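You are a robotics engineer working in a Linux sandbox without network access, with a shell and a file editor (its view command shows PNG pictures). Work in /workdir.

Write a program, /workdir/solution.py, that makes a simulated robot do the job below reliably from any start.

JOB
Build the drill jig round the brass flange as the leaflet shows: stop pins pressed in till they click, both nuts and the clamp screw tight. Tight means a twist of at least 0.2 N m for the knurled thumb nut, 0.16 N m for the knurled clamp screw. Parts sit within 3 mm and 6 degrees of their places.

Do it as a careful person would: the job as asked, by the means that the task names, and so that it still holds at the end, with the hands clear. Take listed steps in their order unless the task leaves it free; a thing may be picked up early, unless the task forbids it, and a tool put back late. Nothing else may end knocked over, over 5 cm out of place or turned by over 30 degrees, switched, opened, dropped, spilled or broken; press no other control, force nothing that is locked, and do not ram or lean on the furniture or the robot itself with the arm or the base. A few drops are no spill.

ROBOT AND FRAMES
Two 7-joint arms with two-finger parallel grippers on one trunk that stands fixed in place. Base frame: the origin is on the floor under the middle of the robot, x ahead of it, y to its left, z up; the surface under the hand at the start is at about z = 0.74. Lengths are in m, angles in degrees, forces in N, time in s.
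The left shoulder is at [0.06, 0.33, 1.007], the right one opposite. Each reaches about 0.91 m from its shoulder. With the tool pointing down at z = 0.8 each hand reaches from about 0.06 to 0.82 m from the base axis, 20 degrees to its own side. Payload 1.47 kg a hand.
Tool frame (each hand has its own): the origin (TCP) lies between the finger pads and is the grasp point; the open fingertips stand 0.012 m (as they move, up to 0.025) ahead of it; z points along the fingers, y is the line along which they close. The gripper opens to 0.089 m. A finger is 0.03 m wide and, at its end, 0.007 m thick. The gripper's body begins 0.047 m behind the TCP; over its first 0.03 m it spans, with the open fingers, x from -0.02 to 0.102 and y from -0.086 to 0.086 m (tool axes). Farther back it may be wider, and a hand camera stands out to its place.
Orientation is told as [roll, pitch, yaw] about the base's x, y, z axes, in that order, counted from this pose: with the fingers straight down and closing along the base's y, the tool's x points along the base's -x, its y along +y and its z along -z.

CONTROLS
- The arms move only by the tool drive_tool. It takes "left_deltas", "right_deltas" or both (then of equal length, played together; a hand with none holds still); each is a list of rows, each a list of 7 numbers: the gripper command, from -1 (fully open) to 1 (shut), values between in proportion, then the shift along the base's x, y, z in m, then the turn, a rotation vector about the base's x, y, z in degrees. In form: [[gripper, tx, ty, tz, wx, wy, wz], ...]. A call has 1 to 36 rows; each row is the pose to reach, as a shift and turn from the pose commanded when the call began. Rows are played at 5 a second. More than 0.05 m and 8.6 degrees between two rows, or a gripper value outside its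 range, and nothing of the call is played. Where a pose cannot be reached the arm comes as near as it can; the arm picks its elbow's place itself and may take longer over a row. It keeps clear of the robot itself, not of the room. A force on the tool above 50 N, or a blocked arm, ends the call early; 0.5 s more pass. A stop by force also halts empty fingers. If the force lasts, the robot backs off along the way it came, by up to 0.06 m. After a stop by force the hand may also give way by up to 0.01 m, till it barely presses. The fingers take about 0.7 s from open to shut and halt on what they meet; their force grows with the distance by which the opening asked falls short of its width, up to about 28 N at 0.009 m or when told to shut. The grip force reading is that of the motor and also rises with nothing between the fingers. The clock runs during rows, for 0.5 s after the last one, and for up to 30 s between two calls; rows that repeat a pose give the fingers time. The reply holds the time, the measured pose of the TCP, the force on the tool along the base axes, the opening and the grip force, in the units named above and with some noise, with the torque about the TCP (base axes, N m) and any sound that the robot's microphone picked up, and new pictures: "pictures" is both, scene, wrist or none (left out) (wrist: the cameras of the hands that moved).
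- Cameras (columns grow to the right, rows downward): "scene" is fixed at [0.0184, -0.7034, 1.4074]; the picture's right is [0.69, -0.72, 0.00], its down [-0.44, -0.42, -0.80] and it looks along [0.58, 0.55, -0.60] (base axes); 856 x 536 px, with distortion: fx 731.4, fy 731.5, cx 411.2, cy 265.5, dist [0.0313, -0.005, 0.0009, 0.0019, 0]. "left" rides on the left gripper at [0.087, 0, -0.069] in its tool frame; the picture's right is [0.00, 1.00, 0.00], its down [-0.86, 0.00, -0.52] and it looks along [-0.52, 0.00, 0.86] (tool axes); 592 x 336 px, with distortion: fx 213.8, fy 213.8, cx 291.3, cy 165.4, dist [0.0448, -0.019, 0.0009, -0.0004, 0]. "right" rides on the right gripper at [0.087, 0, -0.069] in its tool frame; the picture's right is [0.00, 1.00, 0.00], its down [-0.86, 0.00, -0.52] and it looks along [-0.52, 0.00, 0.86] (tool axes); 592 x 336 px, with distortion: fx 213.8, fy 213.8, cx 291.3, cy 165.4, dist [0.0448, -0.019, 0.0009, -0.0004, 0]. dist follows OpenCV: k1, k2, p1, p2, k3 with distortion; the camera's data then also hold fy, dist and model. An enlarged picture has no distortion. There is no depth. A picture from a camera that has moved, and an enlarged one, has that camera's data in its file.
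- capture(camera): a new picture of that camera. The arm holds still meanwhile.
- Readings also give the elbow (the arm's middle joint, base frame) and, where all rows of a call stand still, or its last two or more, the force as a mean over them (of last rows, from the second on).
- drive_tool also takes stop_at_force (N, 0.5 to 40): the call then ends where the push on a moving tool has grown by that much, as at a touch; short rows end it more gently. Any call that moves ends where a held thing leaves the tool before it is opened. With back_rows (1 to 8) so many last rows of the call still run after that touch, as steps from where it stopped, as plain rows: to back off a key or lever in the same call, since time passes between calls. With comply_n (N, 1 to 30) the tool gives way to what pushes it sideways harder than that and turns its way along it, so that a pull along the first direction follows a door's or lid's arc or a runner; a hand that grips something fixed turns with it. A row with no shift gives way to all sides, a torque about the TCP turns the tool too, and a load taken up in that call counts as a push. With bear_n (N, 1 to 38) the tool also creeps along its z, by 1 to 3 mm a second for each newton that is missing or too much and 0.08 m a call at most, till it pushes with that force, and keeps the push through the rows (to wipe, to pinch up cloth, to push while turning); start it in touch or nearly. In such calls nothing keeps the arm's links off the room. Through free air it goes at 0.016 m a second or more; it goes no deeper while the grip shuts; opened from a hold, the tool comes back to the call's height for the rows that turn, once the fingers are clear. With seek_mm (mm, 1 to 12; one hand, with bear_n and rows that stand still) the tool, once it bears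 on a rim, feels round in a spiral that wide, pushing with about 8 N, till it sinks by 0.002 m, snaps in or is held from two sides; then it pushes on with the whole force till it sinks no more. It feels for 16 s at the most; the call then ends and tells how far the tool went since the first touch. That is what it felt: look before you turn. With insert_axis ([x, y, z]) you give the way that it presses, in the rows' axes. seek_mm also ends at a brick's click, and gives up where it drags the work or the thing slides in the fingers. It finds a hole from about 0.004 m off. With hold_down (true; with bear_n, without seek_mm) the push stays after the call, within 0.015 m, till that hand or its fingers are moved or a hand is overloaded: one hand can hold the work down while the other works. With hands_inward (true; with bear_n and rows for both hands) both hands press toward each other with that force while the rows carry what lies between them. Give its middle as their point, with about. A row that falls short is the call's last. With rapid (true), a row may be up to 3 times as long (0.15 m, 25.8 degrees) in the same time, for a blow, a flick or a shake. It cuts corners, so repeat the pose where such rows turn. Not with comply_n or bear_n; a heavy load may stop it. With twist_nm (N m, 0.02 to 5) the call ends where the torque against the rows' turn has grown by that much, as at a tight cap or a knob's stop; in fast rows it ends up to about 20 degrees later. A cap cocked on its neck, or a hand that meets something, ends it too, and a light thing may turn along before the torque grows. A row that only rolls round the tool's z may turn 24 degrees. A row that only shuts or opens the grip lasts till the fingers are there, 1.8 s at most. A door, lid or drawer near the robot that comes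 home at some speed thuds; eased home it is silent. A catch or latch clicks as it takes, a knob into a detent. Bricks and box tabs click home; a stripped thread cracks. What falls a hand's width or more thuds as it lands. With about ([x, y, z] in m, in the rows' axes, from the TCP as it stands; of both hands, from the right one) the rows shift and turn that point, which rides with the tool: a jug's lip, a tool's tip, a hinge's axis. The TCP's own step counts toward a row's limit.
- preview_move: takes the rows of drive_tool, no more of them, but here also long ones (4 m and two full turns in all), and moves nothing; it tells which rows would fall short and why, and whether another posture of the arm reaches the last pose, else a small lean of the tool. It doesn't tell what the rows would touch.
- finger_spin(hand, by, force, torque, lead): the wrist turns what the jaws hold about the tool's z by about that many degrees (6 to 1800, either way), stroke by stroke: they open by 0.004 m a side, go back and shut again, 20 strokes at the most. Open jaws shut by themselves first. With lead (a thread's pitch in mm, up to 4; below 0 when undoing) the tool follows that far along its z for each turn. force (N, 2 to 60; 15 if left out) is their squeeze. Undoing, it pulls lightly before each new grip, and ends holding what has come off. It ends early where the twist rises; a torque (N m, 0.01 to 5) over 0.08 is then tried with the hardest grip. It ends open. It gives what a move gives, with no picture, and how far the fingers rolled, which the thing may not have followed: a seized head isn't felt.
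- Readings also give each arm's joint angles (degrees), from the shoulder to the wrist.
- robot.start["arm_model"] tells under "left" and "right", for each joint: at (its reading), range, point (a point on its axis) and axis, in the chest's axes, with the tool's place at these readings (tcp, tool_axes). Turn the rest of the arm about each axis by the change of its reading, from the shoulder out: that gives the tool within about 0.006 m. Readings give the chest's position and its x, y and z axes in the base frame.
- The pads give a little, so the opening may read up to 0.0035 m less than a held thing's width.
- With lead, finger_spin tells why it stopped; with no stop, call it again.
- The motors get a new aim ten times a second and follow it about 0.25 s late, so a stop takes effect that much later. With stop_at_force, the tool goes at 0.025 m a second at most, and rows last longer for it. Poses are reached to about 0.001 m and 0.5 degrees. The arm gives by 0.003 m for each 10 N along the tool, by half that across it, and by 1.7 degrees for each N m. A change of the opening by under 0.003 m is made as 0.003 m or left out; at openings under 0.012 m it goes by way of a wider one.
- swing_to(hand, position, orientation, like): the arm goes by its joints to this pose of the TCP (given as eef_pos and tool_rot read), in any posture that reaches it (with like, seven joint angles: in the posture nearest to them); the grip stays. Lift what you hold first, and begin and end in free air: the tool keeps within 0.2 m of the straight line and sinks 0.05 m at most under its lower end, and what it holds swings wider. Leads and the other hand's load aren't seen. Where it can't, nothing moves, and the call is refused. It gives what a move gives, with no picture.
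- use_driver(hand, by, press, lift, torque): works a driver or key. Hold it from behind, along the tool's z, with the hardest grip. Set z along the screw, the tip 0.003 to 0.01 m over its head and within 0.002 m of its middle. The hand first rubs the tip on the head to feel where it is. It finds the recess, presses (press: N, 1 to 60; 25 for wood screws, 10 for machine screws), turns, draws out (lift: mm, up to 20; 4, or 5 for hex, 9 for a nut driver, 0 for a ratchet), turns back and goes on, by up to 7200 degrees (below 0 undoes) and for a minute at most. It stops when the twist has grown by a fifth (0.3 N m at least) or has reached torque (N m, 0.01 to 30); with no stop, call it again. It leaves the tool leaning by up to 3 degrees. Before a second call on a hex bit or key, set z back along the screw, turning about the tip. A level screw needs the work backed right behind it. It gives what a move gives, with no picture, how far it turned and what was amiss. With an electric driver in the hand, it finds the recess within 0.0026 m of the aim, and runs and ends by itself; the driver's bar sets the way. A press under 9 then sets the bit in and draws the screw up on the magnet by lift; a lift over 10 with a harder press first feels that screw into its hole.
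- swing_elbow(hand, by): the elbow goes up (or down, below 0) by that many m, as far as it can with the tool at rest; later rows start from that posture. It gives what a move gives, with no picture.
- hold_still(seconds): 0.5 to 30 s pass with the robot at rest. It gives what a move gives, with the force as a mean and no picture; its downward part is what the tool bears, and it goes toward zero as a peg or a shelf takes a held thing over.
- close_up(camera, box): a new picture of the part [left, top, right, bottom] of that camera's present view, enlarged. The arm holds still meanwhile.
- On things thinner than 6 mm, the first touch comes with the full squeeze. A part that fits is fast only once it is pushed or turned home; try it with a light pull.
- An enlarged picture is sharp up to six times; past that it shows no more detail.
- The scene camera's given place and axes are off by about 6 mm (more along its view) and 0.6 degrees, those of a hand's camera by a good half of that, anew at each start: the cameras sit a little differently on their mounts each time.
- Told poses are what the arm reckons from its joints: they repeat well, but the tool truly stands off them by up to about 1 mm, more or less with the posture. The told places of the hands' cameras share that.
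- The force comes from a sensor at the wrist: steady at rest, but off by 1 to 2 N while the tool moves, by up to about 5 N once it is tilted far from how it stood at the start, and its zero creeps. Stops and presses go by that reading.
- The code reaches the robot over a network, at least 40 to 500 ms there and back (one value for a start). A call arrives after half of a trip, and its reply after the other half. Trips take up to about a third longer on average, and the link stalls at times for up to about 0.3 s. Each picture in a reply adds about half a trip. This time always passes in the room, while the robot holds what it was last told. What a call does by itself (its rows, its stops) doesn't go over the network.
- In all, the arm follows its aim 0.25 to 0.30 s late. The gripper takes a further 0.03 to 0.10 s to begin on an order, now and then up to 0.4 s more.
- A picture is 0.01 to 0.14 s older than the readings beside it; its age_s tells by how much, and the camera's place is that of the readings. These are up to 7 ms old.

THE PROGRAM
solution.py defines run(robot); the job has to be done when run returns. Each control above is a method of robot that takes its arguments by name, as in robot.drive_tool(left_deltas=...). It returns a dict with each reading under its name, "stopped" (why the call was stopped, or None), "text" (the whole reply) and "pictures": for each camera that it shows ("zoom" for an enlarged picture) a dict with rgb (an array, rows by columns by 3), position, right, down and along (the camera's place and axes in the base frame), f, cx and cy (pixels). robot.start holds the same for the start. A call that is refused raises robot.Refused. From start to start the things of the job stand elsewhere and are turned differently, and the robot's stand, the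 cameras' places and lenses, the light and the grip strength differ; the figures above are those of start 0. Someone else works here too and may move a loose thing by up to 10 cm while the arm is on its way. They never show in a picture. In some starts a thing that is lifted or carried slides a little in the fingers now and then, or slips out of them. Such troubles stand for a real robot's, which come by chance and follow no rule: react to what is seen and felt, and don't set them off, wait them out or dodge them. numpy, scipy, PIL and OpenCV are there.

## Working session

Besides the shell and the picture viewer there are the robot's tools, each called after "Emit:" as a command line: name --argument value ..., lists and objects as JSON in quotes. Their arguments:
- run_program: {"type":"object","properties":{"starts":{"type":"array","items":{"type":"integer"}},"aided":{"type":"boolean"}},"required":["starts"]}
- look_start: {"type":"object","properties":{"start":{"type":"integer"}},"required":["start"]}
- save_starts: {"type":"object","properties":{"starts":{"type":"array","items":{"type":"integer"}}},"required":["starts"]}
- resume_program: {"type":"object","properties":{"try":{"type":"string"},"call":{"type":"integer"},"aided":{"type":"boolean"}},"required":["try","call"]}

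Start 0 reads:
clock: 0.0
left_eef_pos: [0.4572, 0.0713, 1.0441]
left_tool_rot: [0.0, 0.0, 0.0]
left_ft_force: [0.0, 0.0, 0.0]
left_moment: [0.0, 0.0, 0.0]
left_gripper_width: 0.0889
left_grip_force: 0.1
left_joint angles: [29.1, -1.1, 3.9, 105.5, 0.1, 75.6, -147.0]
left_elbow: [0.099, 0.3039, 1.3011]
right_eef_pos: [0.4002, -0.3687, 1.0625]
right_tool_rot: [0.0, 0.0, 0.0]
right_ft_force: [0.0, 0.0, 0.0]
right_moment: [0.0, 0.0, 0.0]
right_gripper_width: 0.0889
right_grip_force: 0.1
right_joint angles: [-57.6, -36.1, 37.5, 125.6, 21.1, 84.8, 152.1]
right_elbow: [0.0129, -0.1959, 1.2681]
chest position: [0.0, 0.0001, 1.0069]
chest axes: [[1.0, 0.0, 0.0], [0.0, 1.0, 0.0], [0.0, 0.0, 1.0]]
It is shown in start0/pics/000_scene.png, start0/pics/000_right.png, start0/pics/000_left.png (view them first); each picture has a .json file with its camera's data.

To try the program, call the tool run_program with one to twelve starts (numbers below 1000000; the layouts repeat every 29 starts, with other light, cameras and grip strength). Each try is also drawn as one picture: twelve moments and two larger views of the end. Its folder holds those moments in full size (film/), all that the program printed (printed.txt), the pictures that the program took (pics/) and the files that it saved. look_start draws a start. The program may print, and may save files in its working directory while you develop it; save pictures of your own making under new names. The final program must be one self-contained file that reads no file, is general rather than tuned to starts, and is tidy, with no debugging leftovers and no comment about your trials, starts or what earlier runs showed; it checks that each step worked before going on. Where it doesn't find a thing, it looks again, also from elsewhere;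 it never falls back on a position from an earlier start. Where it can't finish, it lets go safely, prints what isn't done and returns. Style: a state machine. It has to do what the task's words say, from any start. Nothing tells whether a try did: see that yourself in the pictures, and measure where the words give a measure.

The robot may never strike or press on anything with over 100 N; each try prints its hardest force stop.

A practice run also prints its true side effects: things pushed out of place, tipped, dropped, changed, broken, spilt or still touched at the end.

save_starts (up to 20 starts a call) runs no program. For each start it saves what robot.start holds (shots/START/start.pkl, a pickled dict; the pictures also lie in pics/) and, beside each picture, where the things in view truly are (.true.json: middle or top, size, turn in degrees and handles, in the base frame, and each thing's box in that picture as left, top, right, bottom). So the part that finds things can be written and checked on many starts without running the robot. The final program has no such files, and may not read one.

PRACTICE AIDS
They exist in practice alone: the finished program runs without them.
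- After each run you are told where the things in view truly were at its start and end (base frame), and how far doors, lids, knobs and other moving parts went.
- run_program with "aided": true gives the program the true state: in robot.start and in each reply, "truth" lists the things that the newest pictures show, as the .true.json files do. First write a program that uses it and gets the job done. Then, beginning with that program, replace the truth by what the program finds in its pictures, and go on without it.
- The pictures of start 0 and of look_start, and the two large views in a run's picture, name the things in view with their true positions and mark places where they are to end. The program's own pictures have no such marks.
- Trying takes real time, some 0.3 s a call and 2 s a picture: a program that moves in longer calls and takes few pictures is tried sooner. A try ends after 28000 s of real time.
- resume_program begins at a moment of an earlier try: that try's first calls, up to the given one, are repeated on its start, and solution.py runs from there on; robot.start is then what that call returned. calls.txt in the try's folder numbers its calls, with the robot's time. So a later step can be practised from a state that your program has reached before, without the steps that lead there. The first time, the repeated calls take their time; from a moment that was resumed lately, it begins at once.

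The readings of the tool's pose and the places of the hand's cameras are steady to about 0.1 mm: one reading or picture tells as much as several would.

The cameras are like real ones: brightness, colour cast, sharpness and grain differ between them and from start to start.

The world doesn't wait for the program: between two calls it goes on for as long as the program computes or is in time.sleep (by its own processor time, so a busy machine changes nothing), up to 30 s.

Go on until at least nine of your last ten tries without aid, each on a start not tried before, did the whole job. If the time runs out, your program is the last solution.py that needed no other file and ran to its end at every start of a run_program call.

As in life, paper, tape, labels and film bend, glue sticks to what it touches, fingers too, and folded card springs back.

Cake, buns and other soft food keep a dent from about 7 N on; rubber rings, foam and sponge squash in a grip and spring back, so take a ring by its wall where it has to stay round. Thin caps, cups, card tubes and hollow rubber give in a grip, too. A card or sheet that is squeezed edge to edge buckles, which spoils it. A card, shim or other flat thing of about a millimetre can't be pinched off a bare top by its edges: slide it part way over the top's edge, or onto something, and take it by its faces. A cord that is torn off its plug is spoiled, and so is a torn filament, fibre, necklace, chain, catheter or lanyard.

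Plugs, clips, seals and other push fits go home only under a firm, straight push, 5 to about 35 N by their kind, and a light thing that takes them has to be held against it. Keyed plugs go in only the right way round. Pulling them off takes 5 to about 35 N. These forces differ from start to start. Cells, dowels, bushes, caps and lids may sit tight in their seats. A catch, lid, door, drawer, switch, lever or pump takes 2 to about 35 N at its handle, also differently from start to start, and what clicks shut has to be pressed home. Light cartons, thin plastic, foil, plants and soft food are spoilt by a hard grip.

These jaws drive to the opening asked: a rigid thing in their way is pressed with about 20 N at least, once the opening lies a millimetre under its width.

```bash
cd /workdir; ls -laR . | head -60; cat start0/pics/*.json; nproc; free -g
```

```text
.:
total 16
drwxr-xr-x  4 agent agent 4096 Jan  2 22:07 .
drwxr-xr-x 22 root  root  4096 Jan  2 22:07 ..
drwxr-xr-x  2 agent agent 4096 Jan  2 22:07 pics
drwxr-xr-x  3 agent agent 4096 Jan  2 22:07 start0

./pics:
total 8
drwxr-xr-x 2 agent agent 4096 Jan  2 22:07 .
drwxr-xr-x 4 agent agent 4096 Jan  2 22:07 ..

./start0:
total 12
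drwxr-xr-x 3 agent agent 4096 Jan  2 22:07 .
drwxr-xr-x 4 agent agent 4096 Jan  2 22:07 ..
drwxr-xr-x 2 agent agent 4096 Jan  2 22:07 pics

./start0/pics:
total 1332
drwxr-xr-x 2 agent agent   4096 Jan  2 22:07 .
drwxr-xr-x 3 agent agent   4096 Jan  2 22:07 ..
-rw-r--r-- 1 agent agent    272 Jan  1  1970 000_left.json
-rw-r--r-- 1 agent agent 329554 Jan  1  1970 000_left.png
-rw-r--r-- 1 agent agent    273 Jan  1  1970 000_right.json
-rw-r--r-- 1 agent agent 293391 Jan  1  1970 000_right.png
-rw-r--r-- 1 agent agent    276 Jan  1  1970 000_scene.json
-rw-r--r-- 1 agent agent 716117 Jan  1  1970 000_scene.png
{"position": [0.371, 0.0708, 1.113], "right": [-0.0014, 1.0, -0.0001], "down": [0.8554, 0.0013, 0.5179], "along": [0.5179, 0.0006, -0.8554], "f": 213.8, "cx": 291.3, "cy": 165.4, "fy": 213.8, "dist": [0.0448, -0.019, 0.0009, -0.0004, 0], "model": "radial", "age_s": 0.026}{"position": [0.3137, -0.3683, 1.1315], "right": [-0.001, 1.0, 0.0002], "down": [0.8556, 0.0007, 0.5177], "along": [0.5177, 0.0007, -0.8556], "f": 213.8, "cx": 291.3, "cy": 165.4, "fy": 213.8, "dist": [0.0448, -0.019, 0.0009, -0.0004, 0], "model": "radial", "age_s": 0.053}{"position": [0.0184, -0.7034, 1.4074], "right": [0.6904, -0.7234, 0.0], "down": [-0.4371, -0.4171, -0.7968], "along": [0.5764, 0.5501, -0.6042], "f": 731.4, "cx": 411.2, "cy": 265.5, "fy": 731.5, "dist": [0.0313, -0.005, 0.0009, 0.0019, 0], "model": "radial", "age_s": 0.074}2
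               total        used        free      shared  buff/cache   available
Mem:               3           0           3           0           0           3
Swap:              0           0           0
```

View /workdir/start0/pics/000_scene.png

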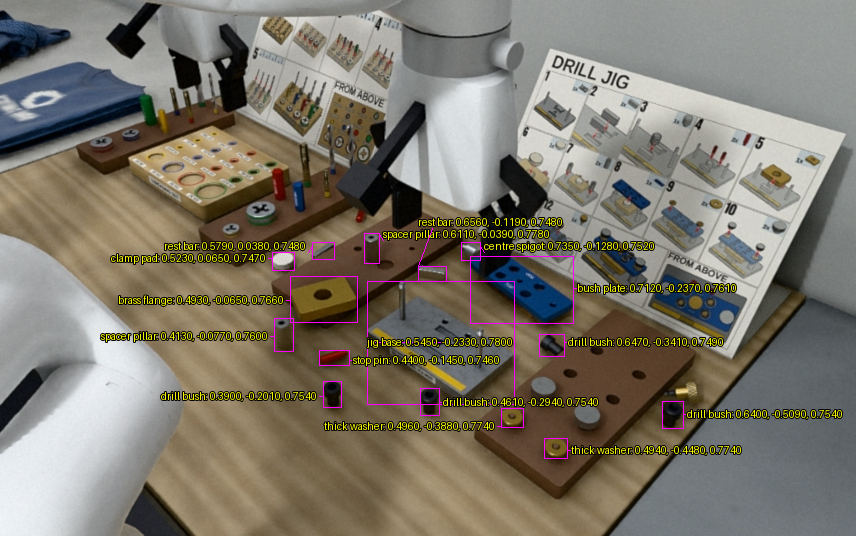

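View /workdir/start0/pics/000_right.png

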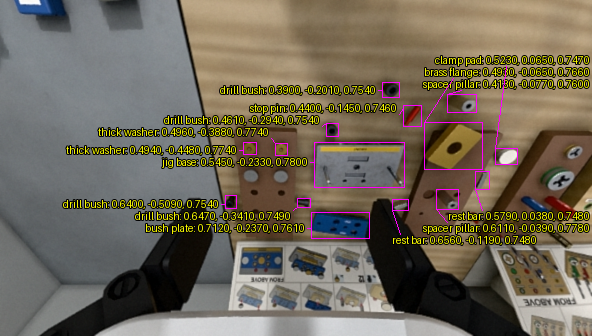

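View /workdir/start0/pics/000_left.png

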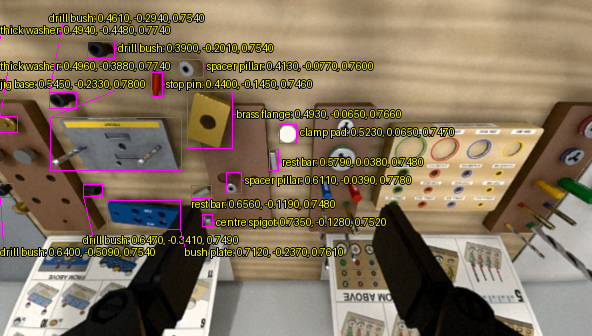

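Emit:
save_starts --starts '[0,1,2,3,4,5,6,7,8,9,10,11,12,13,14,15,16,17,18,19]'

```text
shots/0: start.pkl, pics/000_scene.true.json, pics/000_right.true.json, pics/000_left.true.json
shots/1: start.pkl, pics/000_scene.true.json, pics/000_right.true.json, pics/000_left.true.json
shots/2: start.pkl, pics/000_scene.true.json, pics/000_right.true.json, pics/000_left.true.json
shots/3: start.pkl, pics/000_scene.true.json, pics/000_right.true.json, pics/000_left.true.json
shots/4: start.pkl, pics/000_scene.true.json, pics/000_right.true.json, pics/000_left.true.json
shots/5: start.pkl, pics/000_scene.true.json, pics/000_right.true.json, pics/000_left.true.json
shots/6: start.pkl, pics/000_scene.true.json, pics/000_right.true.json, pics/000_left.true.json
shots/7: start.pkl, pics/000_scene.true.json, pics/000_right.true.json, pics/000_left.true.json
shots/8: start.pkl, pics/000_scene.true.json, pics/000_right.true.json, pics/000_left.true.json
shots/9: start.pkl, pics/000_scene.true.json, pics/000_right.true.json, pics/000_left.true.json
shots/10: start.pkl, pics/000_scene.true.json, pics/000_right.true.json, pics/000_left.true.json
shots/11: start.pkl, pics/000_scene.true.json, pics/000_right.true.json, pics/000_left.true.json
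shots/12: start.pkl, pics/000_scene.true.json, pics/000_right.true.json, pics/000_left.true.json
shots/13: start.pkl, pics/000_scene.true.json, pics/000_right.true.json, pics/000_left.true.json
shots/14: start.pkl, pics/000_scene.true.json, pics/000_right.true.json, pics/000_left.true.json
shots/15: start.pkl, pics/000_scene.true.json, pics/000_right.true.json, pics/000_left.true.json
shots/16: start.pkl, pics/000_scene.true.json, pics/000_right.true.json, pics/000_left.true.json
shots/17: start.pkl, pics/000_scene.true.json, pics/000_right.true.json, pics/000_left.true.json
shots/18: start.pkl, pics/000_scene.true.json, pics/000_right.true.json, pics/000_left.true.json
shots/19: start.pkl, pics/000_scene.true.json, pics/000_right.true.json, pics/000_left.true.json
```

```bash
cd /workdir; python3 -c "import sys,numpy,scipy,cv2,PIL;print(sys.version,numpy.__version__,scipy.__version__,cv2.__version__,PIL.__version__)"; pip list 2>/dev/null
```

```text
3.13.15 (main, Aug  5 2026, 12:25:43) [GCC 15.3.0] 2.3.5 1.16.1 4.12.0 12.3.0
```

Emit:
save_starts --starts '[20,21,22,23,24,25,26,27,28,29,30,31]'

```text
shots/20: start.pkl, pics/000_scene.true.json, pics/000_right.true.json, pics/000_left.true.json
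shots/21: start.pkl, pics/000_scene.true.json, pics/000_right.true.json, pics/000_left.true.json
shots/22: start.pkl, pics/000_scene.true.json, pics/000_right.true.json, pics/000_left.true.json
shots/23: start.pkl, pics/000_scene.true.json, pics/000_right.true.json, pics/000_left.true.json
shots/24: start.pkl, pics/000_scene.true.json, pics/000_right.true.json, pics/000_left.true.json
shots/25: start.pkl, pics/000_scene.true.json, pics/000_right.true.json, pics/000_left.true.json
shots/26: start.pkl, pics/000_scene.true.json, pics/000_right.true.json, pics/000_left.true.json
shots/27: start.pkl, pics/000_scene.true.json, pics/000_right.true.json, pics/000_left.true.json
shots/28: start.pkl, pics/000_scene.true.json, pics/000_right.true.json, pics/000_left.true.json
shots/29: start.pkl, pics/000_scene.true.json, pics/000_right.true.json, pics/000_left.true.json
shots/30: start.pkl, pics/000_scene.true.json, pics/000_right.true.json, pics/000_left.true.json
shots/31: start.pkl, pics/000_scene.true.json, pics/000_right.true.json, pics/000_left.true.json
```

```bash
cd /workdir; ls shots/0 shots/0/pics; cat shots/0/pics/000_scene.true.json; echo; python3 -c "
import pickle
d=pickle.load(open('shots/0/start.pkl','rb'))
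for k,v in d.items():
    if k=='pictures':
        for c,p in v.items(): print(c,{a:(b if a!='rgb' else b.shape) for a,b in p.items()})
    else: print(k,v)
"
```

```text
shots/0:
pics
start.pkl

shots/0/pics:
000_left.json
000_left.png
000_left.true.json
000_right.json
000_right.png
000_right.true.json
000_scene.json
000_scene.png
000_scene.true.json
{"time_s": 0.0, "things": [{"name": "jig base", "centre": [0.545, -0.233, 0.78], "size": [0.17, 0.1, 0.08], "yaw": -90.0, "tilt": 0, "foot_top_z": [0.74, 0.82], "box": [367, 281, 514, 404]}, {"name": "rest bar", "centre": [0.579, 0.038, 0.748], "size": [0.04, 0.01, 0.016], "yaw": -175.0, "tilt": 0, "foot_top_z": [0.74, 0.756], "box": [312, 242, 334, 259]}, {"name": "spacer pillar", "centre": [0.611, -0.039, 0.778], "size": [0.02, 0.02, 0.04], "yaw": -87.0, "tilt": 0, "foot_top_z": [0.758, 0.798], "box": [364, 233, 379, 263]}, {"name": "thick washer", "centre": [0.496, -0.388, 0.774], "size": [0.024, 0.024, 0.004], "yaw": -91.0, "tilt": 0, "foot_top_z": [0.772, 0.776], "box": [501, 408, 523, 427]}, {"name": "rest bar", "centre": [0.656, -0.119, 0.748], "size": [0.04, 0.01, 0.016], "yaw": -62.0, "tilt": 0, "foot_top_z": [0.74, 0.756], "box": [418, 266, 446, 281]}, {"name": "spacer pillar", "centre": [0.413, -0.077, 0.76], "size": [0.02, 0.02, 0.04], "yaw": 79.0, "tilt": 0, "foot_top_z": [0.74, 0.78], "box": [274, 318, 293, 351]}, {"name": "thick washer", "centre": [0.494, -0.448, 0.774], "size": [0.024, 0.024, 0.004], "yaw": -91.0, "tilt": 0, "foot_top_z": [0.772, 0.776], "box": [544, 438, 567, 458]}, {"name": "centre spigot", "centre": [0.735, -0.128, 0.752], "size": [0.024, 0.024, 0.03], "yaw": 180.0, "tilt": 90, "foot_top_z": [0.736, 0.768], "box": [461, 242, 480, 260]}, {"name": "brass flange", "centre": [0.493, -0.065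, 0.766], "size": [0.08, 0.056, 0.016], "yaw": -23.0, "tilt": 0, "foot_top_z": [0.758, 0.774], "box": [290, 276, 357, 322]}, {"name": "clamp pad", "centre": [0.523, 0.065, 0.747], "size": [0.031, 0.031, 0.014], "yaw": -178.0, "tilt": 0, "foot_top_z": [0.74, 0.754], "box": [272, 252, 294, 270]}, {"name": "drill bush", "centre": [0.647, -0.341, 0.749], "size": [0.021, 0.021, 0.028], "yaw": 31.0, "tilt": 80, "foot_top_z": [0.734, 0.764], "box": [539, 334, 564, 356]}, {"name": "drill bush", "centre": [0.39, -0.201, 0.754], "size": [0.021, 0.021, 0.028], "yaw": 39.0, "tilt": 0, "foot_top_z": [0.74, 0.768], "box": [323, 381, 341, 407]}, {"name": "drill bush", "centre": [0.64, -0.509, 0.754], "size": [0.021, 0.021, 0.028], "yaw": -85.0, "tilt": 0, "foot_top_z": [0.74, 0.768], "box": [662, 401, 683, 428]}, {"name": "drill bush", "centre": [0.461, -0.294, 0.754], "size": [0.021, 0.021, 0.028], "yaw": 20.0, "tilt": 0, "foot_top_z": [0.74, 0.768], "box": [420, 388, 439, 415]}, {"name": "bush plate", "centre": [0.712, -0.237, 0.761], "size": [0.16, 0.056, 0.01], "yaw": -100.0, "tilt": 0, "foot_top_z": [0.756, 0.766], "box": [470, 256, 573, 323]}, {"name": "stop pin", "centre": [0.44, -0.145, 0.746], "size": [0.012, 0.012, 0.038], "yaw": -22.0, "tilt": 90, "foot_top_z": [0.74, 0.752], "box": [319, 350, 349, 365]}]}
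stopped None
text clock: 0.0
left_eef_pos: [0.4572, 0.0713, 1.0441]
left_tool_rot: [0.0, 0.0, 0.0]
left_ft_force: [0.0, 0.0, 0.0]
left_moment: [0.0, 0.0, 0.0]
left_gripper_width: 0.0889
left_grip_force: 0.1
left_joint angles: [29.1, -1.1, 3.9, 105.5, 0.1, 75.6, -147.0]
left_elbow: [0.099, 0.3039, 1.3011]
right_eef_pos: [0.4002, -0.3687, 1.0625]
right_tool_rot: [0.0, 0.0, 0.0]
right_ft_force: [0.0, 0.0, 0.0]
right_moment: [0.0, 0.0, 0.0]
right_gripper_width: 0.0889
right_grip_force: 0.1
right_joint angles: [-57.6, -36.1, 37.5, 125.6, 21.1, 84.8, 152.1]
right_elbow: [0.0129, -0.1959, 1.2681]
chest position: [0.0, 0.0001, 1.0069]
chest axes: [[1.0, 0.0, 0.0], [0.0, 1.0, 0.0], [0.0, 0.0, 1.0]]
clock 0.0
left_eef_pos [0.4572, 0.0713, 1.0441]
left_tool_rot [0.0, 0.0, 0.0]
left_ft_force [0.0, 0.0, 0.0]
left_moment [0.0, 0.0, 0.0]
left_gripper_width 0.0889
left_grip_force 0.1
left_joint angles [29.1, -1.1, 3.9, 105.5, 0.1, 75.6, -147.0]
left_elbow [0.099, 0.3039, 1.3011]
right_eef_pos [0.4002, -0.3687, 1.0625]
right_tool_rot [0.0, 0.0, 0.0]
right_ft_force [0.0, 0.0, 0.0]
right_moment [0.0, 0.0, 0.0]
right_gripper_width 0.0889
right_grip_force 0.1
right_joint angles [-57.6, -36.1, 37.5, 125.6, 21.1, 84.8, 152.1]
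right_elbow [0.0129, -0.1959, 1.2681]
chest position [0.0, 0.0001, 1.0069]
chest axes [[1.0, 0.0, 0.0], [0.0, 1.0, 0.0], [0.0, 0.0, 1.0]]
scene {'position': array([ 0.0184, -0.7034,  1.4074]), 'right': array([ 0.6904, -0.7234,  0.    ]), 'down': array([-0.4371, -0.4171, -0.7968]), 'along': array([ 0.5764,  0.5501, -0.6042]), 'f': 731.4, 'cx': 411.2, 'cy': 265.5, 'fy': 731.5, 'dist': array([ 0.0313, -0.005 ,  0.0009,  0.0019,  0.    ]), 'model': 'radial', 'age_s': 0.074, 'rgb': (536, 856, 3)}
right {'position': array([ 0.3137, -0.3683,  1.1315]), 'right': array([-1.e-03,  1.e+00,  2.e-04]), 'down': array([8.556e-01, 7.000e-04, 5.177e-01]), 'along': array([ 5.177e-01,  7.000e-04, -8.556e-01]), 'f': 213.8, 'cx': 291.3, 'cy': 165.4, 'fy': 213.8, 'dist': array([ 0.0448, -0.019 ,  0.0009, -0.0004,  0.    ]), 'model': 'radial', 'age_s': 0.053, 'rgb': (336, 592, 3)}
left {'position': array([0.371 , 0.0708, 1.113 ]), 'right': array([-1.4e-03,  1.0e+00, -1.0e-04]), 'down': array([0.8554, 0.0013, 0.5179]), 'along': array([ 5.179e-01,  6.000e-04, -8.554e-01]), 'f': 213.8, 'cx': 291.3, 'cy': 165.4, 'fy': 213.8, 'dist': array([ 0.0448, -0.019 ,  0.0009, -0.0004,  0.    ]), 'model': 'radial', 'age_s': 0.026, 'rgb': (336, 592, 3)}
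arm_model {'left': {'at': [29.12, -1.07, 3.91, 105.47, 0.06, 75.59, -146.99], 'range': [[-175.0, 175.0], [-116.0, 118.0], [-175.0, 175.0], [-3.0, 181.0], [-175.0, 175.0], [-95.0, 178.0], [-175.0, 175.0]], 'point': [[0.06, 0.33, 0.0], [0.06, 0.33, 0.0], [0.0552, 0.3327, 0.2929], [0.0992, 0.3041, 0.2939], [0.3935, 0.1128, 0.2838], [0.3935, 0.1128, 0.2838], [0.4573, 0.0714, 0.1868]], 'axis': [[0.0, 0.0, -1.0], [0.4866, 0.8736, 0.0], [0.0164, -0.0091, -0.9998], [0.545, 0.8384, 0.0013], [-0.8123, 0.5276, 0.2487], [0.5448, 0.8386, 0.0002], [-0.0002, -0.0002, 1.0]], 'slides': [False, False, False, False, False, False, False], 'tcp': [0.4573, 0.0714, 0.037], 'tool_axes': [[-1.0, -0.0001, -0.0002], [-0.0001, 1.0, 0.0002], [0.0002, 0.0002, -1.0]]}, 'right': {'at': [-57.64, -36.09, 37.47, 125.6, 21.09, 84.85, 152.14], 'range': [[-175.0, 175.0], [-116.0, 118.0], [-175.0, 175.0], [-3.0, 181.0], [-175.0, 175.0], [-95.0, 178.0], [-175.0, 175.0]], 'point': [[0.06, -0.33, 0.0], [0.06, -0.33, 0.0], [-0.0324, -0.1842, 0.2368], [0.0126, -0.1955, 0.2613], [0.333, -0.3333, 0.3024], [0.333, -0.3333, 0.3024], [0.4002, -0.3688, 0.2054]], 'axis': [[0.0, 0.0, 1.0], [0.8447, 0.5352, 0.0], [-0.3153, 0.4976, 0.8081], [0.4072, 0.8401, -0.3584], [0.8805, -0.4653, -0.0902], [0.4672, 0.8841, 0.0], [-0.0004, 0.0002, -1.0]], 'slides': [False, False, False, False, False, False, False], 'tcp': [0.4001, -0.3688, 0.0556], 'tool_axes': [[-1.0, 0.0, 0.0004], [0.0, 1.0, 0.0002], [-0.0004, 0.0002, -1.0]]}}
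```

```bash
cd /workdir; cat > /tmp/dump.py <<'E'
import json,glob,sys
for s in range(32):
    things=[]
    for c in ['scene','right','left']:
        for t in json.load(open(f'shots/{s}/pics/000_{c}.true.json'))['things']:
            if not any(u['name']==t['name'] and u.get('centre')==t.get('centre') for u in things): things.append(t)
    print('start',s)
    for t in sorted(things,key=lambda t:t['name']):
        print('   ',t['name'],t.get('centre'),t.get('size'),t.get('yaw'),t.get('tilt'),t.get('foot_top_z'),{k:v for k,v in t.items() if k not in('name','centre','size','yaw','tilt','foot_top_z','box')} or '')
E
python3 /tmp/dump.py | head -150
```

```text
start 0
    brass flange [0.493, -0.065, 0.766] [0.08, 0.056, 0.016] -23.0 0 [0.758, 0.774] 
    bush plate [0.712, -0.237, 0.761] [0.16, 0.056, 0.01] -100.0 0 [0.756, 0.766] 
    centre spigot [0.735, -0.128, 0.752] [0.024, 0.024, 0.03] 180.0 90 [0.736, 0.768] 
    clamp pad [0.523, 0.065, 0.747] [0.031, 0.031, 0.014] -178.0 0 [0.74, 0.754] 
    drill bush [0.647, -0.341, 0.749] [0.021, 0.021, 0.028] 31.0 80 [0.734, 0.764] 
    drill bush [0.39, -0.201, 0.754] [0.021, 0.021, 0.028] 39.0 0 [0.74, 0.768] 
    drill bush [0.64, -0.509, 0.754] [0.021, 0.021, 0.028] -85.0 0 [0.74, 0.768] 
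    drill bush [0.461, -0.294, 0.754] [0.021, 0.021, 0.028] 20.0 0 [0.74, 0.768] 
    jig base [0.545, -0.233, 0.78] [0.17, 0.1, 0.08] -90.0 0 [0.74, 0.82] 
    rest bar [0.579, 0.038, 0.748] [0.04, 0.01, 0.016] -175.0 0 [0.74, 0.756] 
    rest bar [0.656, -0.119, 0.748] [0.04, 0.01, 0.016] -62.0 0 [0.74, 0.756] 
    spacer pillar [0.611, -0.039, 0.778] [0.02, 0.02, 0.04] -87.0 0 [0.758, 0.798] 
    spacer pillar [0.413, -0.077, 0.76] [0.02, 0.02, 0.04] 79.0 0 [0.74, 0.78] 
    stop pin [0.44, -0.145, 0.746] [0.012, 0.012, 0.038] -22.0 90 [0.74, 0.752] 
    thick washer [0.496, -0.388, 0.774] [0.024, 0.024, 0.004] -91.0 0 [0.772, 0.776] 
    thick washer [0.494, -0.448, 0.774] [0.024, 0.024, 0.004] -91.0 0 [0.772, 0.776] 
start 1
    brass flange [0.482, -0.065, 0.766] [0.08, 0.056, 0.016] 61.0 0 [0.758, 0.774] 
    bush plate [0.72, -0.278, 0.761] [0.16, 0.056, 0.01] -96.0 0 [0.756, 0.766] 
    centre spigot [0.511, -0.163, 0.755] [0.024, 0.024, 0.03] -129.0 0 [0.74, 0.77] 
    clamp pad [0.692, 0.012, 0.747] [0.031, 0.031, 0.014] 133.0 0 [0.74, 0.754] 
    drill bush [0.592, -0.308, 0.754] [0.021, 0.021, 0.028] 176.0 0 [0.74, 0.768] 
    drill bush [0.73, -0.391, 0.754] [0.021, 0.021, 0.028] 156.0 0 [0.74, 0.768] 
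    drill bush [0.339, -0.437, 0.754] [0.021, 0.021, 0.028] -52.0 0 [0.74, 0.768] 
    drill bush [0.568, -0.57, 0.754] [0.021, 0.021, 0.028] 68.0 0 [0.74, 0.768] 
    jig base [0.41, -0.28, 0.78] [0.17, 0.1, 0.08] -25.0 0 [0.74, 0.82] 
    rest bar [0.637, 0.032, 0.748] [0.04, 0.01, 0.016] -173.0 0 [0.74, 0.756] 
    rest bar [0.609, -0.166, 0.748] [0.04, 0.01, 0.016] -41.0 0 [0.74, 0.756] 
    spacer pillar [0.563, -0.249, 0.76] [0.02, 0.02, 0.04] 70.0 0 [0.74, 0.78] 
    spacer pillar [0.606, -0.093, 0.778] [0.02, 0.02, 0.04] -116.0 0 [0.758, 0.798] 
    stop pin [0.632, -0.349, 0.746] [0.012, 0.012, 0.038] -160.0 90 [0.74, 0.752] 
    thick washer [0.501, -0.453, 0.774] [0.024, 0.024, 0.004] -90.0 0 [0.772, 0.776] 
    thick washer [0.501, -0.513, 0.774] [0.024, 0.024, 0.004] -90.0 0 [0.772, 0.776] 
start 2
    brass flange [0.427, -0.352, 0.748] [0.08, 0.056, 0.016] 82.0 0 [0.74, 0.756] 
    bush plate [0.688, -0.264, 0.761] [0.16, 0.056, 0.01] -88.0 0 [0.756, 0.766] 
    centre spigot [0.565, 0.011, 0.752] [0.024, 0.024, 0.03] 1.0 90 [0.736, 0.767] 
    clamp pad [0.677, 0.027, 0.747] [0.031, 0.031, 0.014] -107.0 0 [0.74, 0.754] 
    drill bush [0.462, -0.252, 0.754] [0.021, 0.021, 0.028] 72.0 0 [0.74, 0.768] 
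    drill bush [0.718, -0.568, 0.754] [0.021, 0.021, 0.028] 85.0 0 [0.74, 0.768] 
    drill bush [0.658, -0.566, 0.754] [0.021, 0.021, 0.028] 105.0 0 [0.74, 0.768] 
    drill bush [0.595, -0.564, 0.754] [0.021, 0.021, 0.028] 136.0 0 [0.74, 0.768] 
    jig base [0.545, -0.283, 0.78] [0.17, 0.1, 0.08] -90.0 0 [0.74, 0.82] 
    rest bar [0.561, -0.14, 0.766] [0.04, 0.01, 0.016] -91.0 0 [0.758, 0.774] 
    rest bar [0.621, -0.271, 0.748] [0.04, 0.01, 0.016] 68.0 0 [0.74, 0.756] 
    spacer pillar [0.614, -0.009, 0.76] [0.02, 0.02, 0.04] 95.0 0 [0.74, 0.78] 
    spacer pillar [0.652, -0.112, 0.778] [0.02, 0.02, 0.04] 116.0 0 [0.758, 0.798] 
    stop pin [0.747, -0.241, 0.746] [0.012, 0.012, 0.038] -172.0 90 [0.74, 0.752] 
    thick washer [0.502, -0.451, 0.774] [0.024, 0.024, 0.004] -89.0 0 [0.772, 0.776] 
    thick washer [0.504, -0.511, 0.774] [0.024, 0.024, 0.004] -89.0 0 [0.772, 0.776] 
start 3
    brass flange [0.439, 0.042, 0.758] [0.08, 0.056, 0.016] 162.0 14 [0.74, 0.775] 
    bush plate [0.713, -0.216, 0.761] [0.16, 0.056, 0.01] -110.0 0 [0.756, 0.766] 
    centre spigot [0.708, -0.114, 0.752] [0.024, 0.024, 0.03] -161.0 90 [0.736, 0.767] 
    clamp pad [0.713, 0.048, 0.747] [0.031, 0.031, 0.014] -14.0 0 [0.74, 0.754] 
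    drill bush [0.587, -0.347, 0.754] [0.021, 0.021, 0.028] 99.0 0 [0.74, 0.768] 
    drill bush [0.452, -0.23, 0.754] [0.021, 0.021, 0.028] -157.0 0 [0.74, 0.768] 
    drill bush [0.389, -0.362, 0.754] [0.021, 0.021, 0.028] -110.0 0 [0.74, 0.768] 
    drill bush [0.434, -0.354, 0.754] [0.021, 0.021, 0.028] 165.0 0 [0.74, 0.768] 
    jig base [0.545, -0.233, 0.78] [0.17, 0.1, 0.08] -90.0 0 [0.74, 0.82] 
    rest bar [0.401, -0.213, 0.748] [0.04, 0.01, 0.016] -24.0 0 [0.74, 0.756] 
    rest bar [0.756, -0.038, 0.766] [0.04, 0.01, 0.016] -39.0 0 [0.758, 0.774] 
    spacer pillar [0.56, 0.074, 0.76] [0.02, 0.02, 0.04] 129.0 0 [0.74, 0.78] 
    spacer pillar [0.474, -0.12, 0.76] [0.02, 0.02, 0.04] 31.0 0 [0.74, 0.78] 
    stop pin [0.628, -0.291, 0.746] [0.012, 0.012, 0.038] 83.0 90 [0.74, 0.752] 
    thick washer [0.496, -0.413, 0.774] [0.024, 0.024, 0.004] -88.0 0 [0.772, 0.776] 
    thick washer [0.497, -0.473, 0.774] [0.024, 0.024, 0.004] -88.0 0 [0.772, 0.776] 
start 4
    brass flange [0.527, 0.08, 0.766] [0.08, 0.056, 0.016] 83.0 0 [0.758, 0.774] 
    bush plate [0.769, -0.184, 0.761] [0.16, 0.056, 0.01] -88.0 0 [0.756, 0.766] 
    centre spigot [0.447, -0.089, 0.755] [0.024, 0.024, 0.03] 99.0 0 [0.74, 0.77] 
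    clamp pad [0.74, 0.106, 0.747] [0.031, 0.031, 0.014] -107.0 0 [0.74, 0.754] 
    drill bush [0.662, -0.178, 0.754] [0.021, 0.021, 0.028] 161.0 0 [0.74, 0.768] 
    drill bush [0.676, -0.468, 0.754] [0.021, 0.021, 0.028] 24.0 0 [0.74, 0.768] 
    drill bush [0.607, -0.134, 0.754] [0.021, 0.021, 0.028] -179.0 0 [0.74, 0.768] 
    drill bush [0.596, -0.203, 0.754] [0.021, 0.021, 0.028] 134.0 0 [0.74, 0.768] 
    jig base [0.466, -0.203, 0.78] [0.17, 0.1, 0.08] -14.0 0 [0.74, 0.82] 
    rest bar [0.638, 0.106, 0.745] [0.04, 0.01, 0.016] -166.0 90 [0.74, 0.75] 
    rest bar [0.61, -0.253, 0.748] [0.04, 0.01, 0.016] -32.0 0 [0.74, 0.756] 
    spacer pillar [0.742, -0.062, 0.76] [0.02, 0.02, 0.04] -29.0 0 [0.74, 0.78] 
    spacer pillar [0.787, -0.07, 0.75] [0.02, 0.02, 0.04] -179.0 90 [0.739, 0.761] 
    stop pin [0.544, -0.08, 0.746] [0.012, 0.012, 0.038] 174.0 90 [0.74, 0.752] 
    thick washer [0.551, -0.353, 0.774] [0.024, 0.024, 0.004] -90.0 0 [0.772, 0.776] 
    thick washer [0.551, -0.413, 0.774] [0.024, 0.024, 0.004] -90.0 0 [0.772, 0.776] 
start 5
    brass flange [0.654, -0.028, 0.766] [0.08, 0.056, 0.016] 162.0 0 [0.758, 0.774] 
    bush plate [0.757, -0.168, 0.761] [0.16, 0.056, 0.01] -107.0 0 [0.756, 0.766] 
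    centre spigot [0.888, 0.088, 0.755] [0.024, 0.024, 0.03] -68.0 0 [0.74, 0.77] 
    clamp pad [0.532, -0.069, 0.747] [0.031, 0.031, 0.014] -179.0 0 [0.74, 0.754] 
    drill bush [0.464, -0.229, 0.754] [0.021, 0.021, 0.028] -118.0 0 [0.74, 0.768] 
    drill bush [0.689, -0.29, 0.754] [0.021, 0.021, 0.028] -109.0 0 [0.74, 0.768] 
    drill bush [0.437, -0.168, 0.754] [0.021, 0.021, 0.028] 84.0 0 [0.74, 0.768] 
    drill bush [0.662, -0.486, 0.754] [0.021, 0.021, 0.028] -35.0 0 [0.74, 0.768] 
    jig base [0.595, -0.183, 0.78] [0.17, 0.1, 0.08] -90.0 0 [0.74, 0.82] 
    rest bar [0.507, -0.162, 0.748] [0.04, 0.01, 0.016] 131.0 0 [0.74, 0.756] 
    rest bar [0.74, 0.129, 0.748] [0.04, 0.01, 0.016] 77.0 0 [0.74, 0.756] 
    spacer pillar [0.677, -0.168, 0.76] [0.02, 0.02, 0.04] 95.0 0 [0.74, 0.78] 
    spacer pillar [0.645, 0.091, 0.76] [0.02, 0.02, 0.04] 6.0 0 [0.74, 0.78] 
    stop pin [0.456, -0.022, 0.746] [0.012, 0.012, 0.038] -116.0 90 [0.74, 0.752] 
    thick washer [0.565, -0.354, 0.774] [0.024, 0.024, 0.004] -91.0 0 [0.772, 0.776] 
    thick washer [0.564, -0.414, 0.774] [0.024, 0.024, 0.004] -91.0 0 [0.772, 0.776] 
start 6
    brass flange [0.476, -0.011, 0.766] [0.08, 0.056, 0.016] 170.0 0 [0.758, 0.774] 
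    bush plate [0.702, -0.182, 0.761] [0.16, 0.056, 0.01] -89.0 0 [0.756, 0.766] 
    centre spigot [0.592, -0.084, 0.755] [0.024, 0.024, 0.03] 19.0 0 [0.74, 0.77] 
    clamp pad [0.516, -0.102, 0.747] [0.031, 0.031, 0.014] -90.0 0 [0.74, 0.754] 
    drill bush [0.303, -0.4, 0.754] [0.021, 0.021, 0.028] 115.0 0 [0.74, 0.768] 
    drill bush [0.762, -0.151, 0.754] [0.021, 0.021, 0.028] 31.0 0 [0.74, 0.768] 
    drill bush [0.734, -0.305, 0.754] [0.021, 0.021, 0.028] 116.0 0 [0.74, 0.768] 
    drill bush [0.403, -0.234, 0.754] [0.021, 0.021, 0.028] -93.0 0 [0.74, 0.768] 
    jig base [0.551, -0.21, 0.78] [0.17, 0.1, 0.08] 176.0 0 [0.74, 0.82] 
    rest bar [0.648, -0.056, 0.748] [0.04, 0.01, 0.016] 162.0 0 [0.74, 0.756] 
    rest bar [0.46, -0.087, 0.748] [0.04, 0.01, 0.016] 101.0 0 [0.74, 0.756] 
    spacer pillar [0.535, 0.127, 0.76] [0.02, 0.02, 0.04] 86.0 0 [0.74, 0.78] 
    spacer pillar [0.744, 0.067, 0.778] [0.02, 0.02, 0.04] -73.0 0 [0.758, 0.798] 
    stop pin [0.402, -0.158, 0.746] [0.012, 0.012, 0.038] -63.0 90 [0.74, 0.752] 
    thick washer [0.493, -0.372, 0.774] [0.024, 0.024, 0.004] -90.0 0 [0.772, 0.776] 
    thick washer [0.493, -0.432, 0.774] [0.024, 0.024, 0.004] -90.0 0 [0.772, 0.776] 
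start 7
    brass flange [0.501, 0.101, 0.759] [0.08, 0.056, 0.016] 89.0 16 [0.74, 0.778] 
    bush plate [0.695, -0.183, 0.761] [0.16, 0.056, 0.01] -90.0 0 [0.756, 0.766] 
    centre spigot [0.613, 0.132, 0.755] [0.024, 0.024, 0.03] -77.0 0 [0.74, 0.77] 
    clamp pad [0.784, 0.06, 0.747] [0.031, 0.031, 0.014] -170.0 0 [0.74, 0.754] 
    drill bush [0.755, -0.089, 0.754] [0.021, 0.021, 0.028] -140.0 0 [0.74, 0.768] 
    drill bush [0.359, -0.248, 0.754] [0.021, 0.021, 0.028] 152.0 0 [0.74, 0.768] 
    drill bush [0.594, -0.294, 0.754] [0.021, 0.021, 0.028] -165.0 0 [0.74, 0.768] 
    drill bush [0.402, -0.364, 0.754] [0.021, 0.021, 0.028] 123.0 0 [0.74, 0.768] 
    jig base [0.479, -0.202, 0.78] [0.17, 0.1, 0.08] 116.0 0 [0.74, 0.82] 
    rest bar [0.631, -0.233, 0.748] [0.04, 0.01, 0.016] 85.0 0 [0.74, 0.756] 
    rest bar [0.477, -0.033, 0.766] [0.04, 0.01, 0.016] 159.0 0 [0.758, 0.774] 
    spacer pillar [0.67, -0.067, 0.76] [0.02, 0.02, 0.04] 153.0 0 [0.74, 0.78] 
    spacer pillar [0.538, 0.018, 0.778] [0.02, 0.02, 0.04] 93.0 0 [0.758, 0.798] 
    stop pin [0.702, 0.125, 0.746] [0.012, 0.012, 0.038] -5.0 90 [0.74, 0.752] 
    thick washer [0.501, -0.353, 0.774] [0.024, 0.024, 0.004] -90.0 0 [0.772, 0.776] 
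    thick washer [0.501, -0.413, 0.774] [0.024, 0.024, 0.004] -90.0 0 [0.772, 0.776] 
start 8
    brass flange [0.456, -0.006, 0.748] [0.08, 0.056, 0.016] 121.0 0 [0.74, 0.756] 
    bush plate [0.745, -0.183, 0.761] [0.16, 0.056, 0.01] -90.0 0 [0.756, 0.766] 
    centre spigot [0.85, 0.072, 0.755] [0.024, 0.024, 0.03] 70.0 0 [0.74, 0.77] 
    clamp pad [0.604, -0.246, 0.747] [0.031, 0.031, 0.014] 153.0 0 [0.74, 0.754] 
    drill bush [0.647, -0.297, 0.754] [0.021, 0.021, 0.028] 141.0 0 [0.74, 0.768] 
    drill bush [0.628, -0.186, 0.754] [0.021, 0.021, 0.028] -177.0 0 [0.74, 0.768] 
    drill bush [0.493, -0.231, 0.754] [0.021, 0.021, 0.028] -167.0 0 [0.74, 0.768] 
    drill bush [0.702, -0.299, 0.754] [0.021, 0.021, 0.028] -154.0 0 [0.74, 0.768] 
    jig base [0.504, -0.131, 0.78] [0.17, 0.1, 0.08] -174.0 0 [0.74, 0.82] 
    rest bar [0.73, -0.006, 0.766] [0.04, 0.01, 0.016] -45.0 0 [0.758, 0.774] 
    rest bar [0.571, -0.024, 0.766] [0.04, 0.01, 0.016] 124.0 0 [0.758, 0.774] 
    spacer pillar [0.615, 0.095, 0.75] [0.02, 0.02, 0.04] -178.0 90 [0.738, 0.762] 
    spacer pillar [0.577, 0.069, 0.778] [0.02, 0.02, 0.04] -57.0 0 [0.758, 0.798] Traceback (most recent call last):
  File "/tmp/dump.py", line 9, in <module>
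    print('   ',t['name'],t.get('centre'),t.get('size'),t.get('yaw'),t.get('tilt'),t.get('foot_top_z'),{k:v for k,v in t.items() if k not in('name','centre','size','yaw','tilt','foot_top_z','box')} or '')
    ~~~~~^^^^^^^^^^^^^^^^^^^^^^^^^^^^^^^^^^^^^^^^^^^^^^^^^^^^^^^^^^^^^^^^^^^^^^^^^^^^^^^^^^^^^^^^^^^^^^^^^^^^^^^^^^^^^^^^^^^^^^^^^^^^^^^^^^^^^^^^^^^^^^^^^^^^^^^^^^^^^^^^^^^^^^^^^^^^^^^^^^^^^^^^^^^^^^^^^^^
BrokenPipeError: [Errno 32] Broken pipe
```

Emit:
look_start --start 1

```text
clock: 0.0
left_eef_pos: [0.4626, -0.0074, 1.0013]
left_tool_rot: [0.1, -0.1, -0.1]
left_ft_force: [0.0, 0.0, 0.0]
left_moment: [0.0, 0.0, 0.0]
left_gripper_width: 0.0888
left_grip_force: 0.0
left_joint angles: [28.6, 9.8, 12.4, 99.6, -2.4, 70.9, -138.4]
left_elbow: [0.1421, 0.2721, 1.2868]
right_eef_pos: [0.4658, -0.4391, 1.0796]
right_tool_rot: [0.0, 0.0, 0.0]
right_ft_force: [0.0, 0.0, 0.0]
right_moment: [0.0, 0.0, 0.0]
right_gripper_width: 0.0888
right_grip_force: 0.1
right_joint angles: [-64.7, -16.2, 42.6, 110.3, 11.0, 82.0, 155.2]
right_elbow: [0.073, -0.274, 1.299]
chest position: [-0.0001, 0.0002, 1.0071]
chest axes: [[1.0, 0.0004, 0.0], [-0.0004, 1.0, 0.0], [0.0, 0.0, 1.0]]
pictures: runs/003_start1/pics/000_scene.png, runs/003_start1/pics/000_right.png, runs/003_start1/pics/000_left.png
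```

View /workdir/runs/003_start1/pics/000_scene.png

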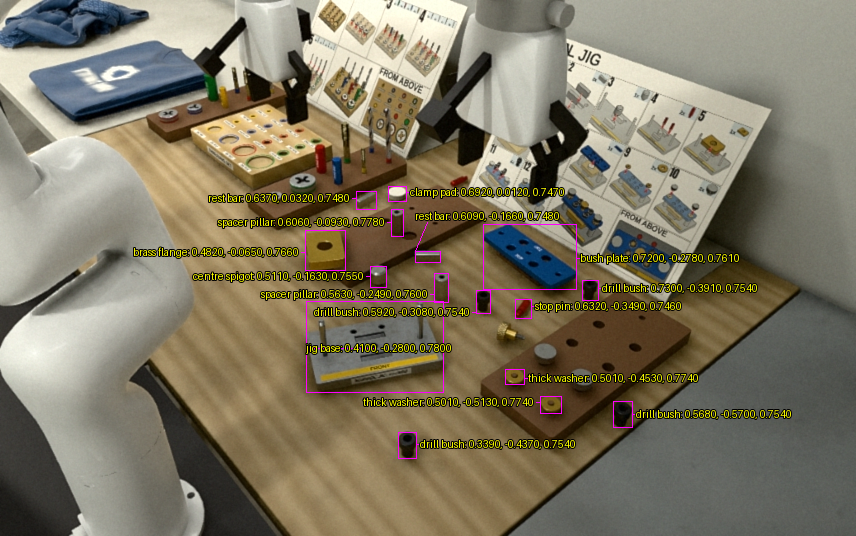

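```bash
cd /workdir; cat > solution.py <<'E'
import numpy as np
from PIL import Image
def run(robot):
    print(robot.start.keys())
    for t in robot.start.get('truth',[]): print(t)
    print(dir(robot))
    r=robot.drive_tool(right_deltas=[[-1,-0.02*i,-0.02*i,0.0,0,0,0] for i in range(1,8)],left_deltas=[[-1,-0.02*i,0.03*i,0.0,0,0,0] for i in range(1,8)],pictures='both')
    print(r['text'])
    for i,b in enumerate([[490,40,856,370],[520,50,690,160],[660,80,830,190],[490,110,660,220],[640,150,810,260],[480,180,650,290],[620,230,790,340],[350,270,520,410],[460,290,720,500],[260,200,480,360]]):
        r=robot.close_up(camera='scene',box=b)
        print(r['text']); 
        print({k:(v if k!='rgb' else v.shape) for k,v in r['pictures']['zoom'].items()})
E
```

```text
(no output)
```

Emit:
run_program --starts '[0]' --aided true

```text
start 0: the program ran to its end; ended at 5 s after 11 calls; force stops 0; side effects: none; picture: runs/004_start0/film.png
truly, at the start (base frame, m): jig base middle [0.545, -0.233, 0.78], turned -90.0 degrees; rest bar middle [0.579, 0.038, 0.748], turned -175.0 degrees; spacer pillar middle [0.611, -0.039, 0.778], turned -87.0 degrees; thick washer middle [0.496, -0.388, 0.774], turned -91.0 degrees; rest bar middle [0.656, -0.119, 0.748], turned -62.0 degrees; spacer pillar middle [0.413, -0.077, 0.76], turned 79.0 degrees; thick washer middle [0.494, -0.448, 0.774], turned -91.0 degrees; centre spigot middle [0.735, -0.128, 0.752], turned 180.0 degrees; brass flange middle [0.493, -0.065, 0.766], turned -23.0 degrees; clamp pad middle [0.523, 0.065, 0.747], turned -178.0 degrees; drill bush middle [0.647, -0.341, 0.749], turned 31.0 degrees; drill bush middle [0.39, -0.201, 0.754], turned 39.0 degrees; drill bush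 middle [0.64, -0.509, 0.754], turned -85.0 degrees; drill bush middle [0.461, -0.294, 0.754], turned 20.0 degrees; bush plate middle [0.712, -0.237, 0.761], turned -100.0 degrees; stop pin middle [0.44, -0.145, 0.746], turned -22.0 degrees
truly, at the end (base frame, m): jig base middle [0.545, -0.233, 0.78], turned -90.0 degrees; rest bar middle [0.579, 0.038, 0.748], turned -175.0 degrees; spacer pillar middle [0.611, -0.039, 0.778], turned -87.0 degrees; thick washer middle [0.496, -0.388, 0.774], turned -91.0 degrees; rest bar middle [0.656, -0.119, 0.748], turned -62.0 degrees; spacer pillar middle [0.413, -0.077, 0.76], turned 79.0 degrees; thick washer middle [0.494, -0.448, 0.774], turned -91.0 degrees; centre spigot middle [0.735, -0.128, 0.752], turned 180.0 degrees; brass flange middle [0.493, -0.065, 0.766], turned -23.0 degrees; clamp pad middle [0.523, 0.065, 0.747], turned -178.0 degrees; drill bush middle [0.647, -0.341, 0.749], turned 31.0 degrees; drill bush middle [0.39, -0.201, 0.754], turned 39.0 degrees; drill bush middle [0.64, -0.509, 0.754], turned -85.0 degrees; drill bush middle [0.461, -0.294, 0.754], turned 20.0 degrees; bush plate middle [0.712, -0.237, 0.761], turned -100.0 degrees; stop pin middle [0.44, -0.145, 0.746], turned -22.0 degrees
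1049.4, 'age_s': 0.057, 'rgb': (537, 856, 3)}
4.90 times; it has an f, cx and cy of its own
{'position': array([ 0.0184, -0.7034,  1.4074]), 'right': array([ 0.6904, -0.7234,  0.    ]), 'down': array([-0.4371, -0.4171, -0.7968]), 'along': array([ 0.5764,  0.5501, -0.6042]), 'f': 3581.3, 'cx': -1189.2, 'cy': 902.9, 'age_s': 0.087, 'rgb': (537, 856, 3)}
4.88 times; it has an f, cx and cy of its own
{'position': array([ 0.0184, -0.7034,  1.4074]), 'right': array([ 0.6904, -0.7234,  0.    ]), 'down': array([-0.4371, -0.4171, -0.7968]), 'along': array([ 0.5764,  0.5501, -0.6042]), 'f': 3570.5, 'cx': -368.0, 'cy': 757.8, 'age_s': 0.071, 'rgb': (537, 856, 3)}
4.90 times; it has an f, cx and cy of its own
{'position': array([ 0.0184, -0.7034,  1.4074]), 'right': array([ 0.6904, -0.7234,  0.    ]), 'down': array([-0.4371, -0.4171, -0.7968]), 'along': array([ 0.5764,  0.5501, -0.6042]), 'f': 3583.9, 'cx': -1095.5, 'cy': 563.6, 'age_s': 0.055, 'rgb': (537, 856, 3)}
4.88 times; it has an f, cx and cy of its own
{'position': array([ 0.0184, -0.7034,  1.4074]), 'right': array([ 0.6904, -0.7234,  0.    ]), 'down': array([-0.4371, -0.4171, -0.7968]), 'along': array([ 0.5764,  0.5501, -0.6042]), 'f': 3570.5, 'cx': -319.7, 'cy': 417.0, 'age_s': 0.059, 'rgb': (537, 856, 3)}
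4.90 times; it has an f, cx and cy of its own
{'position': array([ 0.0184, -0.7034,  1.4074]), 'right': array([ 0.6904, -0.7234,  0.    ]), 'down': array([-0.4371, -0.4171, -0.7968]), 'along': array([ 0.5764,  0.5501, -0.6042]), 'f': 3581.3, 'cx': -998.3, 'cy': 173.4, 'age_s': 0.11, 'rgb': (537, 856, 3)}
3.84 times; it has an f, cx and cy of its own
{'position': array([ 0.0184, -0.7034,  1.4074]), 'right': array([ 0.6904, -0.7234,  0.    ]), 'down': array([-0.4371, -0.4171, -0.7968]), 'along': array([ 0.5764,  0.5501, -0.6042]), 'f': 2808.4, 'cx': 336.9, 'cy': -17.2, 'age_s': 0.104, 'rgb': (537, 856, 3)}
2.56 times; it has an f, cx and cy of its own
{'position': array([ 0.0184, -0.7034,  1.4074]), 'right': array([ 0.6904, -0.7234,  0.    ]), 'down': array([-0.4371, -0.4171, -0.7968]), 'along': array([ 0.5764,  0.5501, -0.6042]), 'f': 1875.9, 'cx': -27.1, 'cy': -62.2, 'age_s': 0.078, 'rgb': (537, 856, 3)}
3.36 times; it has an f, cx and cy of its own
{'position': array([ 0.0184, -0.7034,  1.4074]), 'right': array([ 0.6904, -0.7234,  0.    ]), 'down': array([-0.4371, -0.4171, -0.7968]), 'along': array([ 0.5764,  0.5501, -0.6042]), 'f': 2454.0, 'cx': 566.3, 'cy': 219.6, 'age_s': 0.071, 'rgb': (537, 856, 3)}
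```

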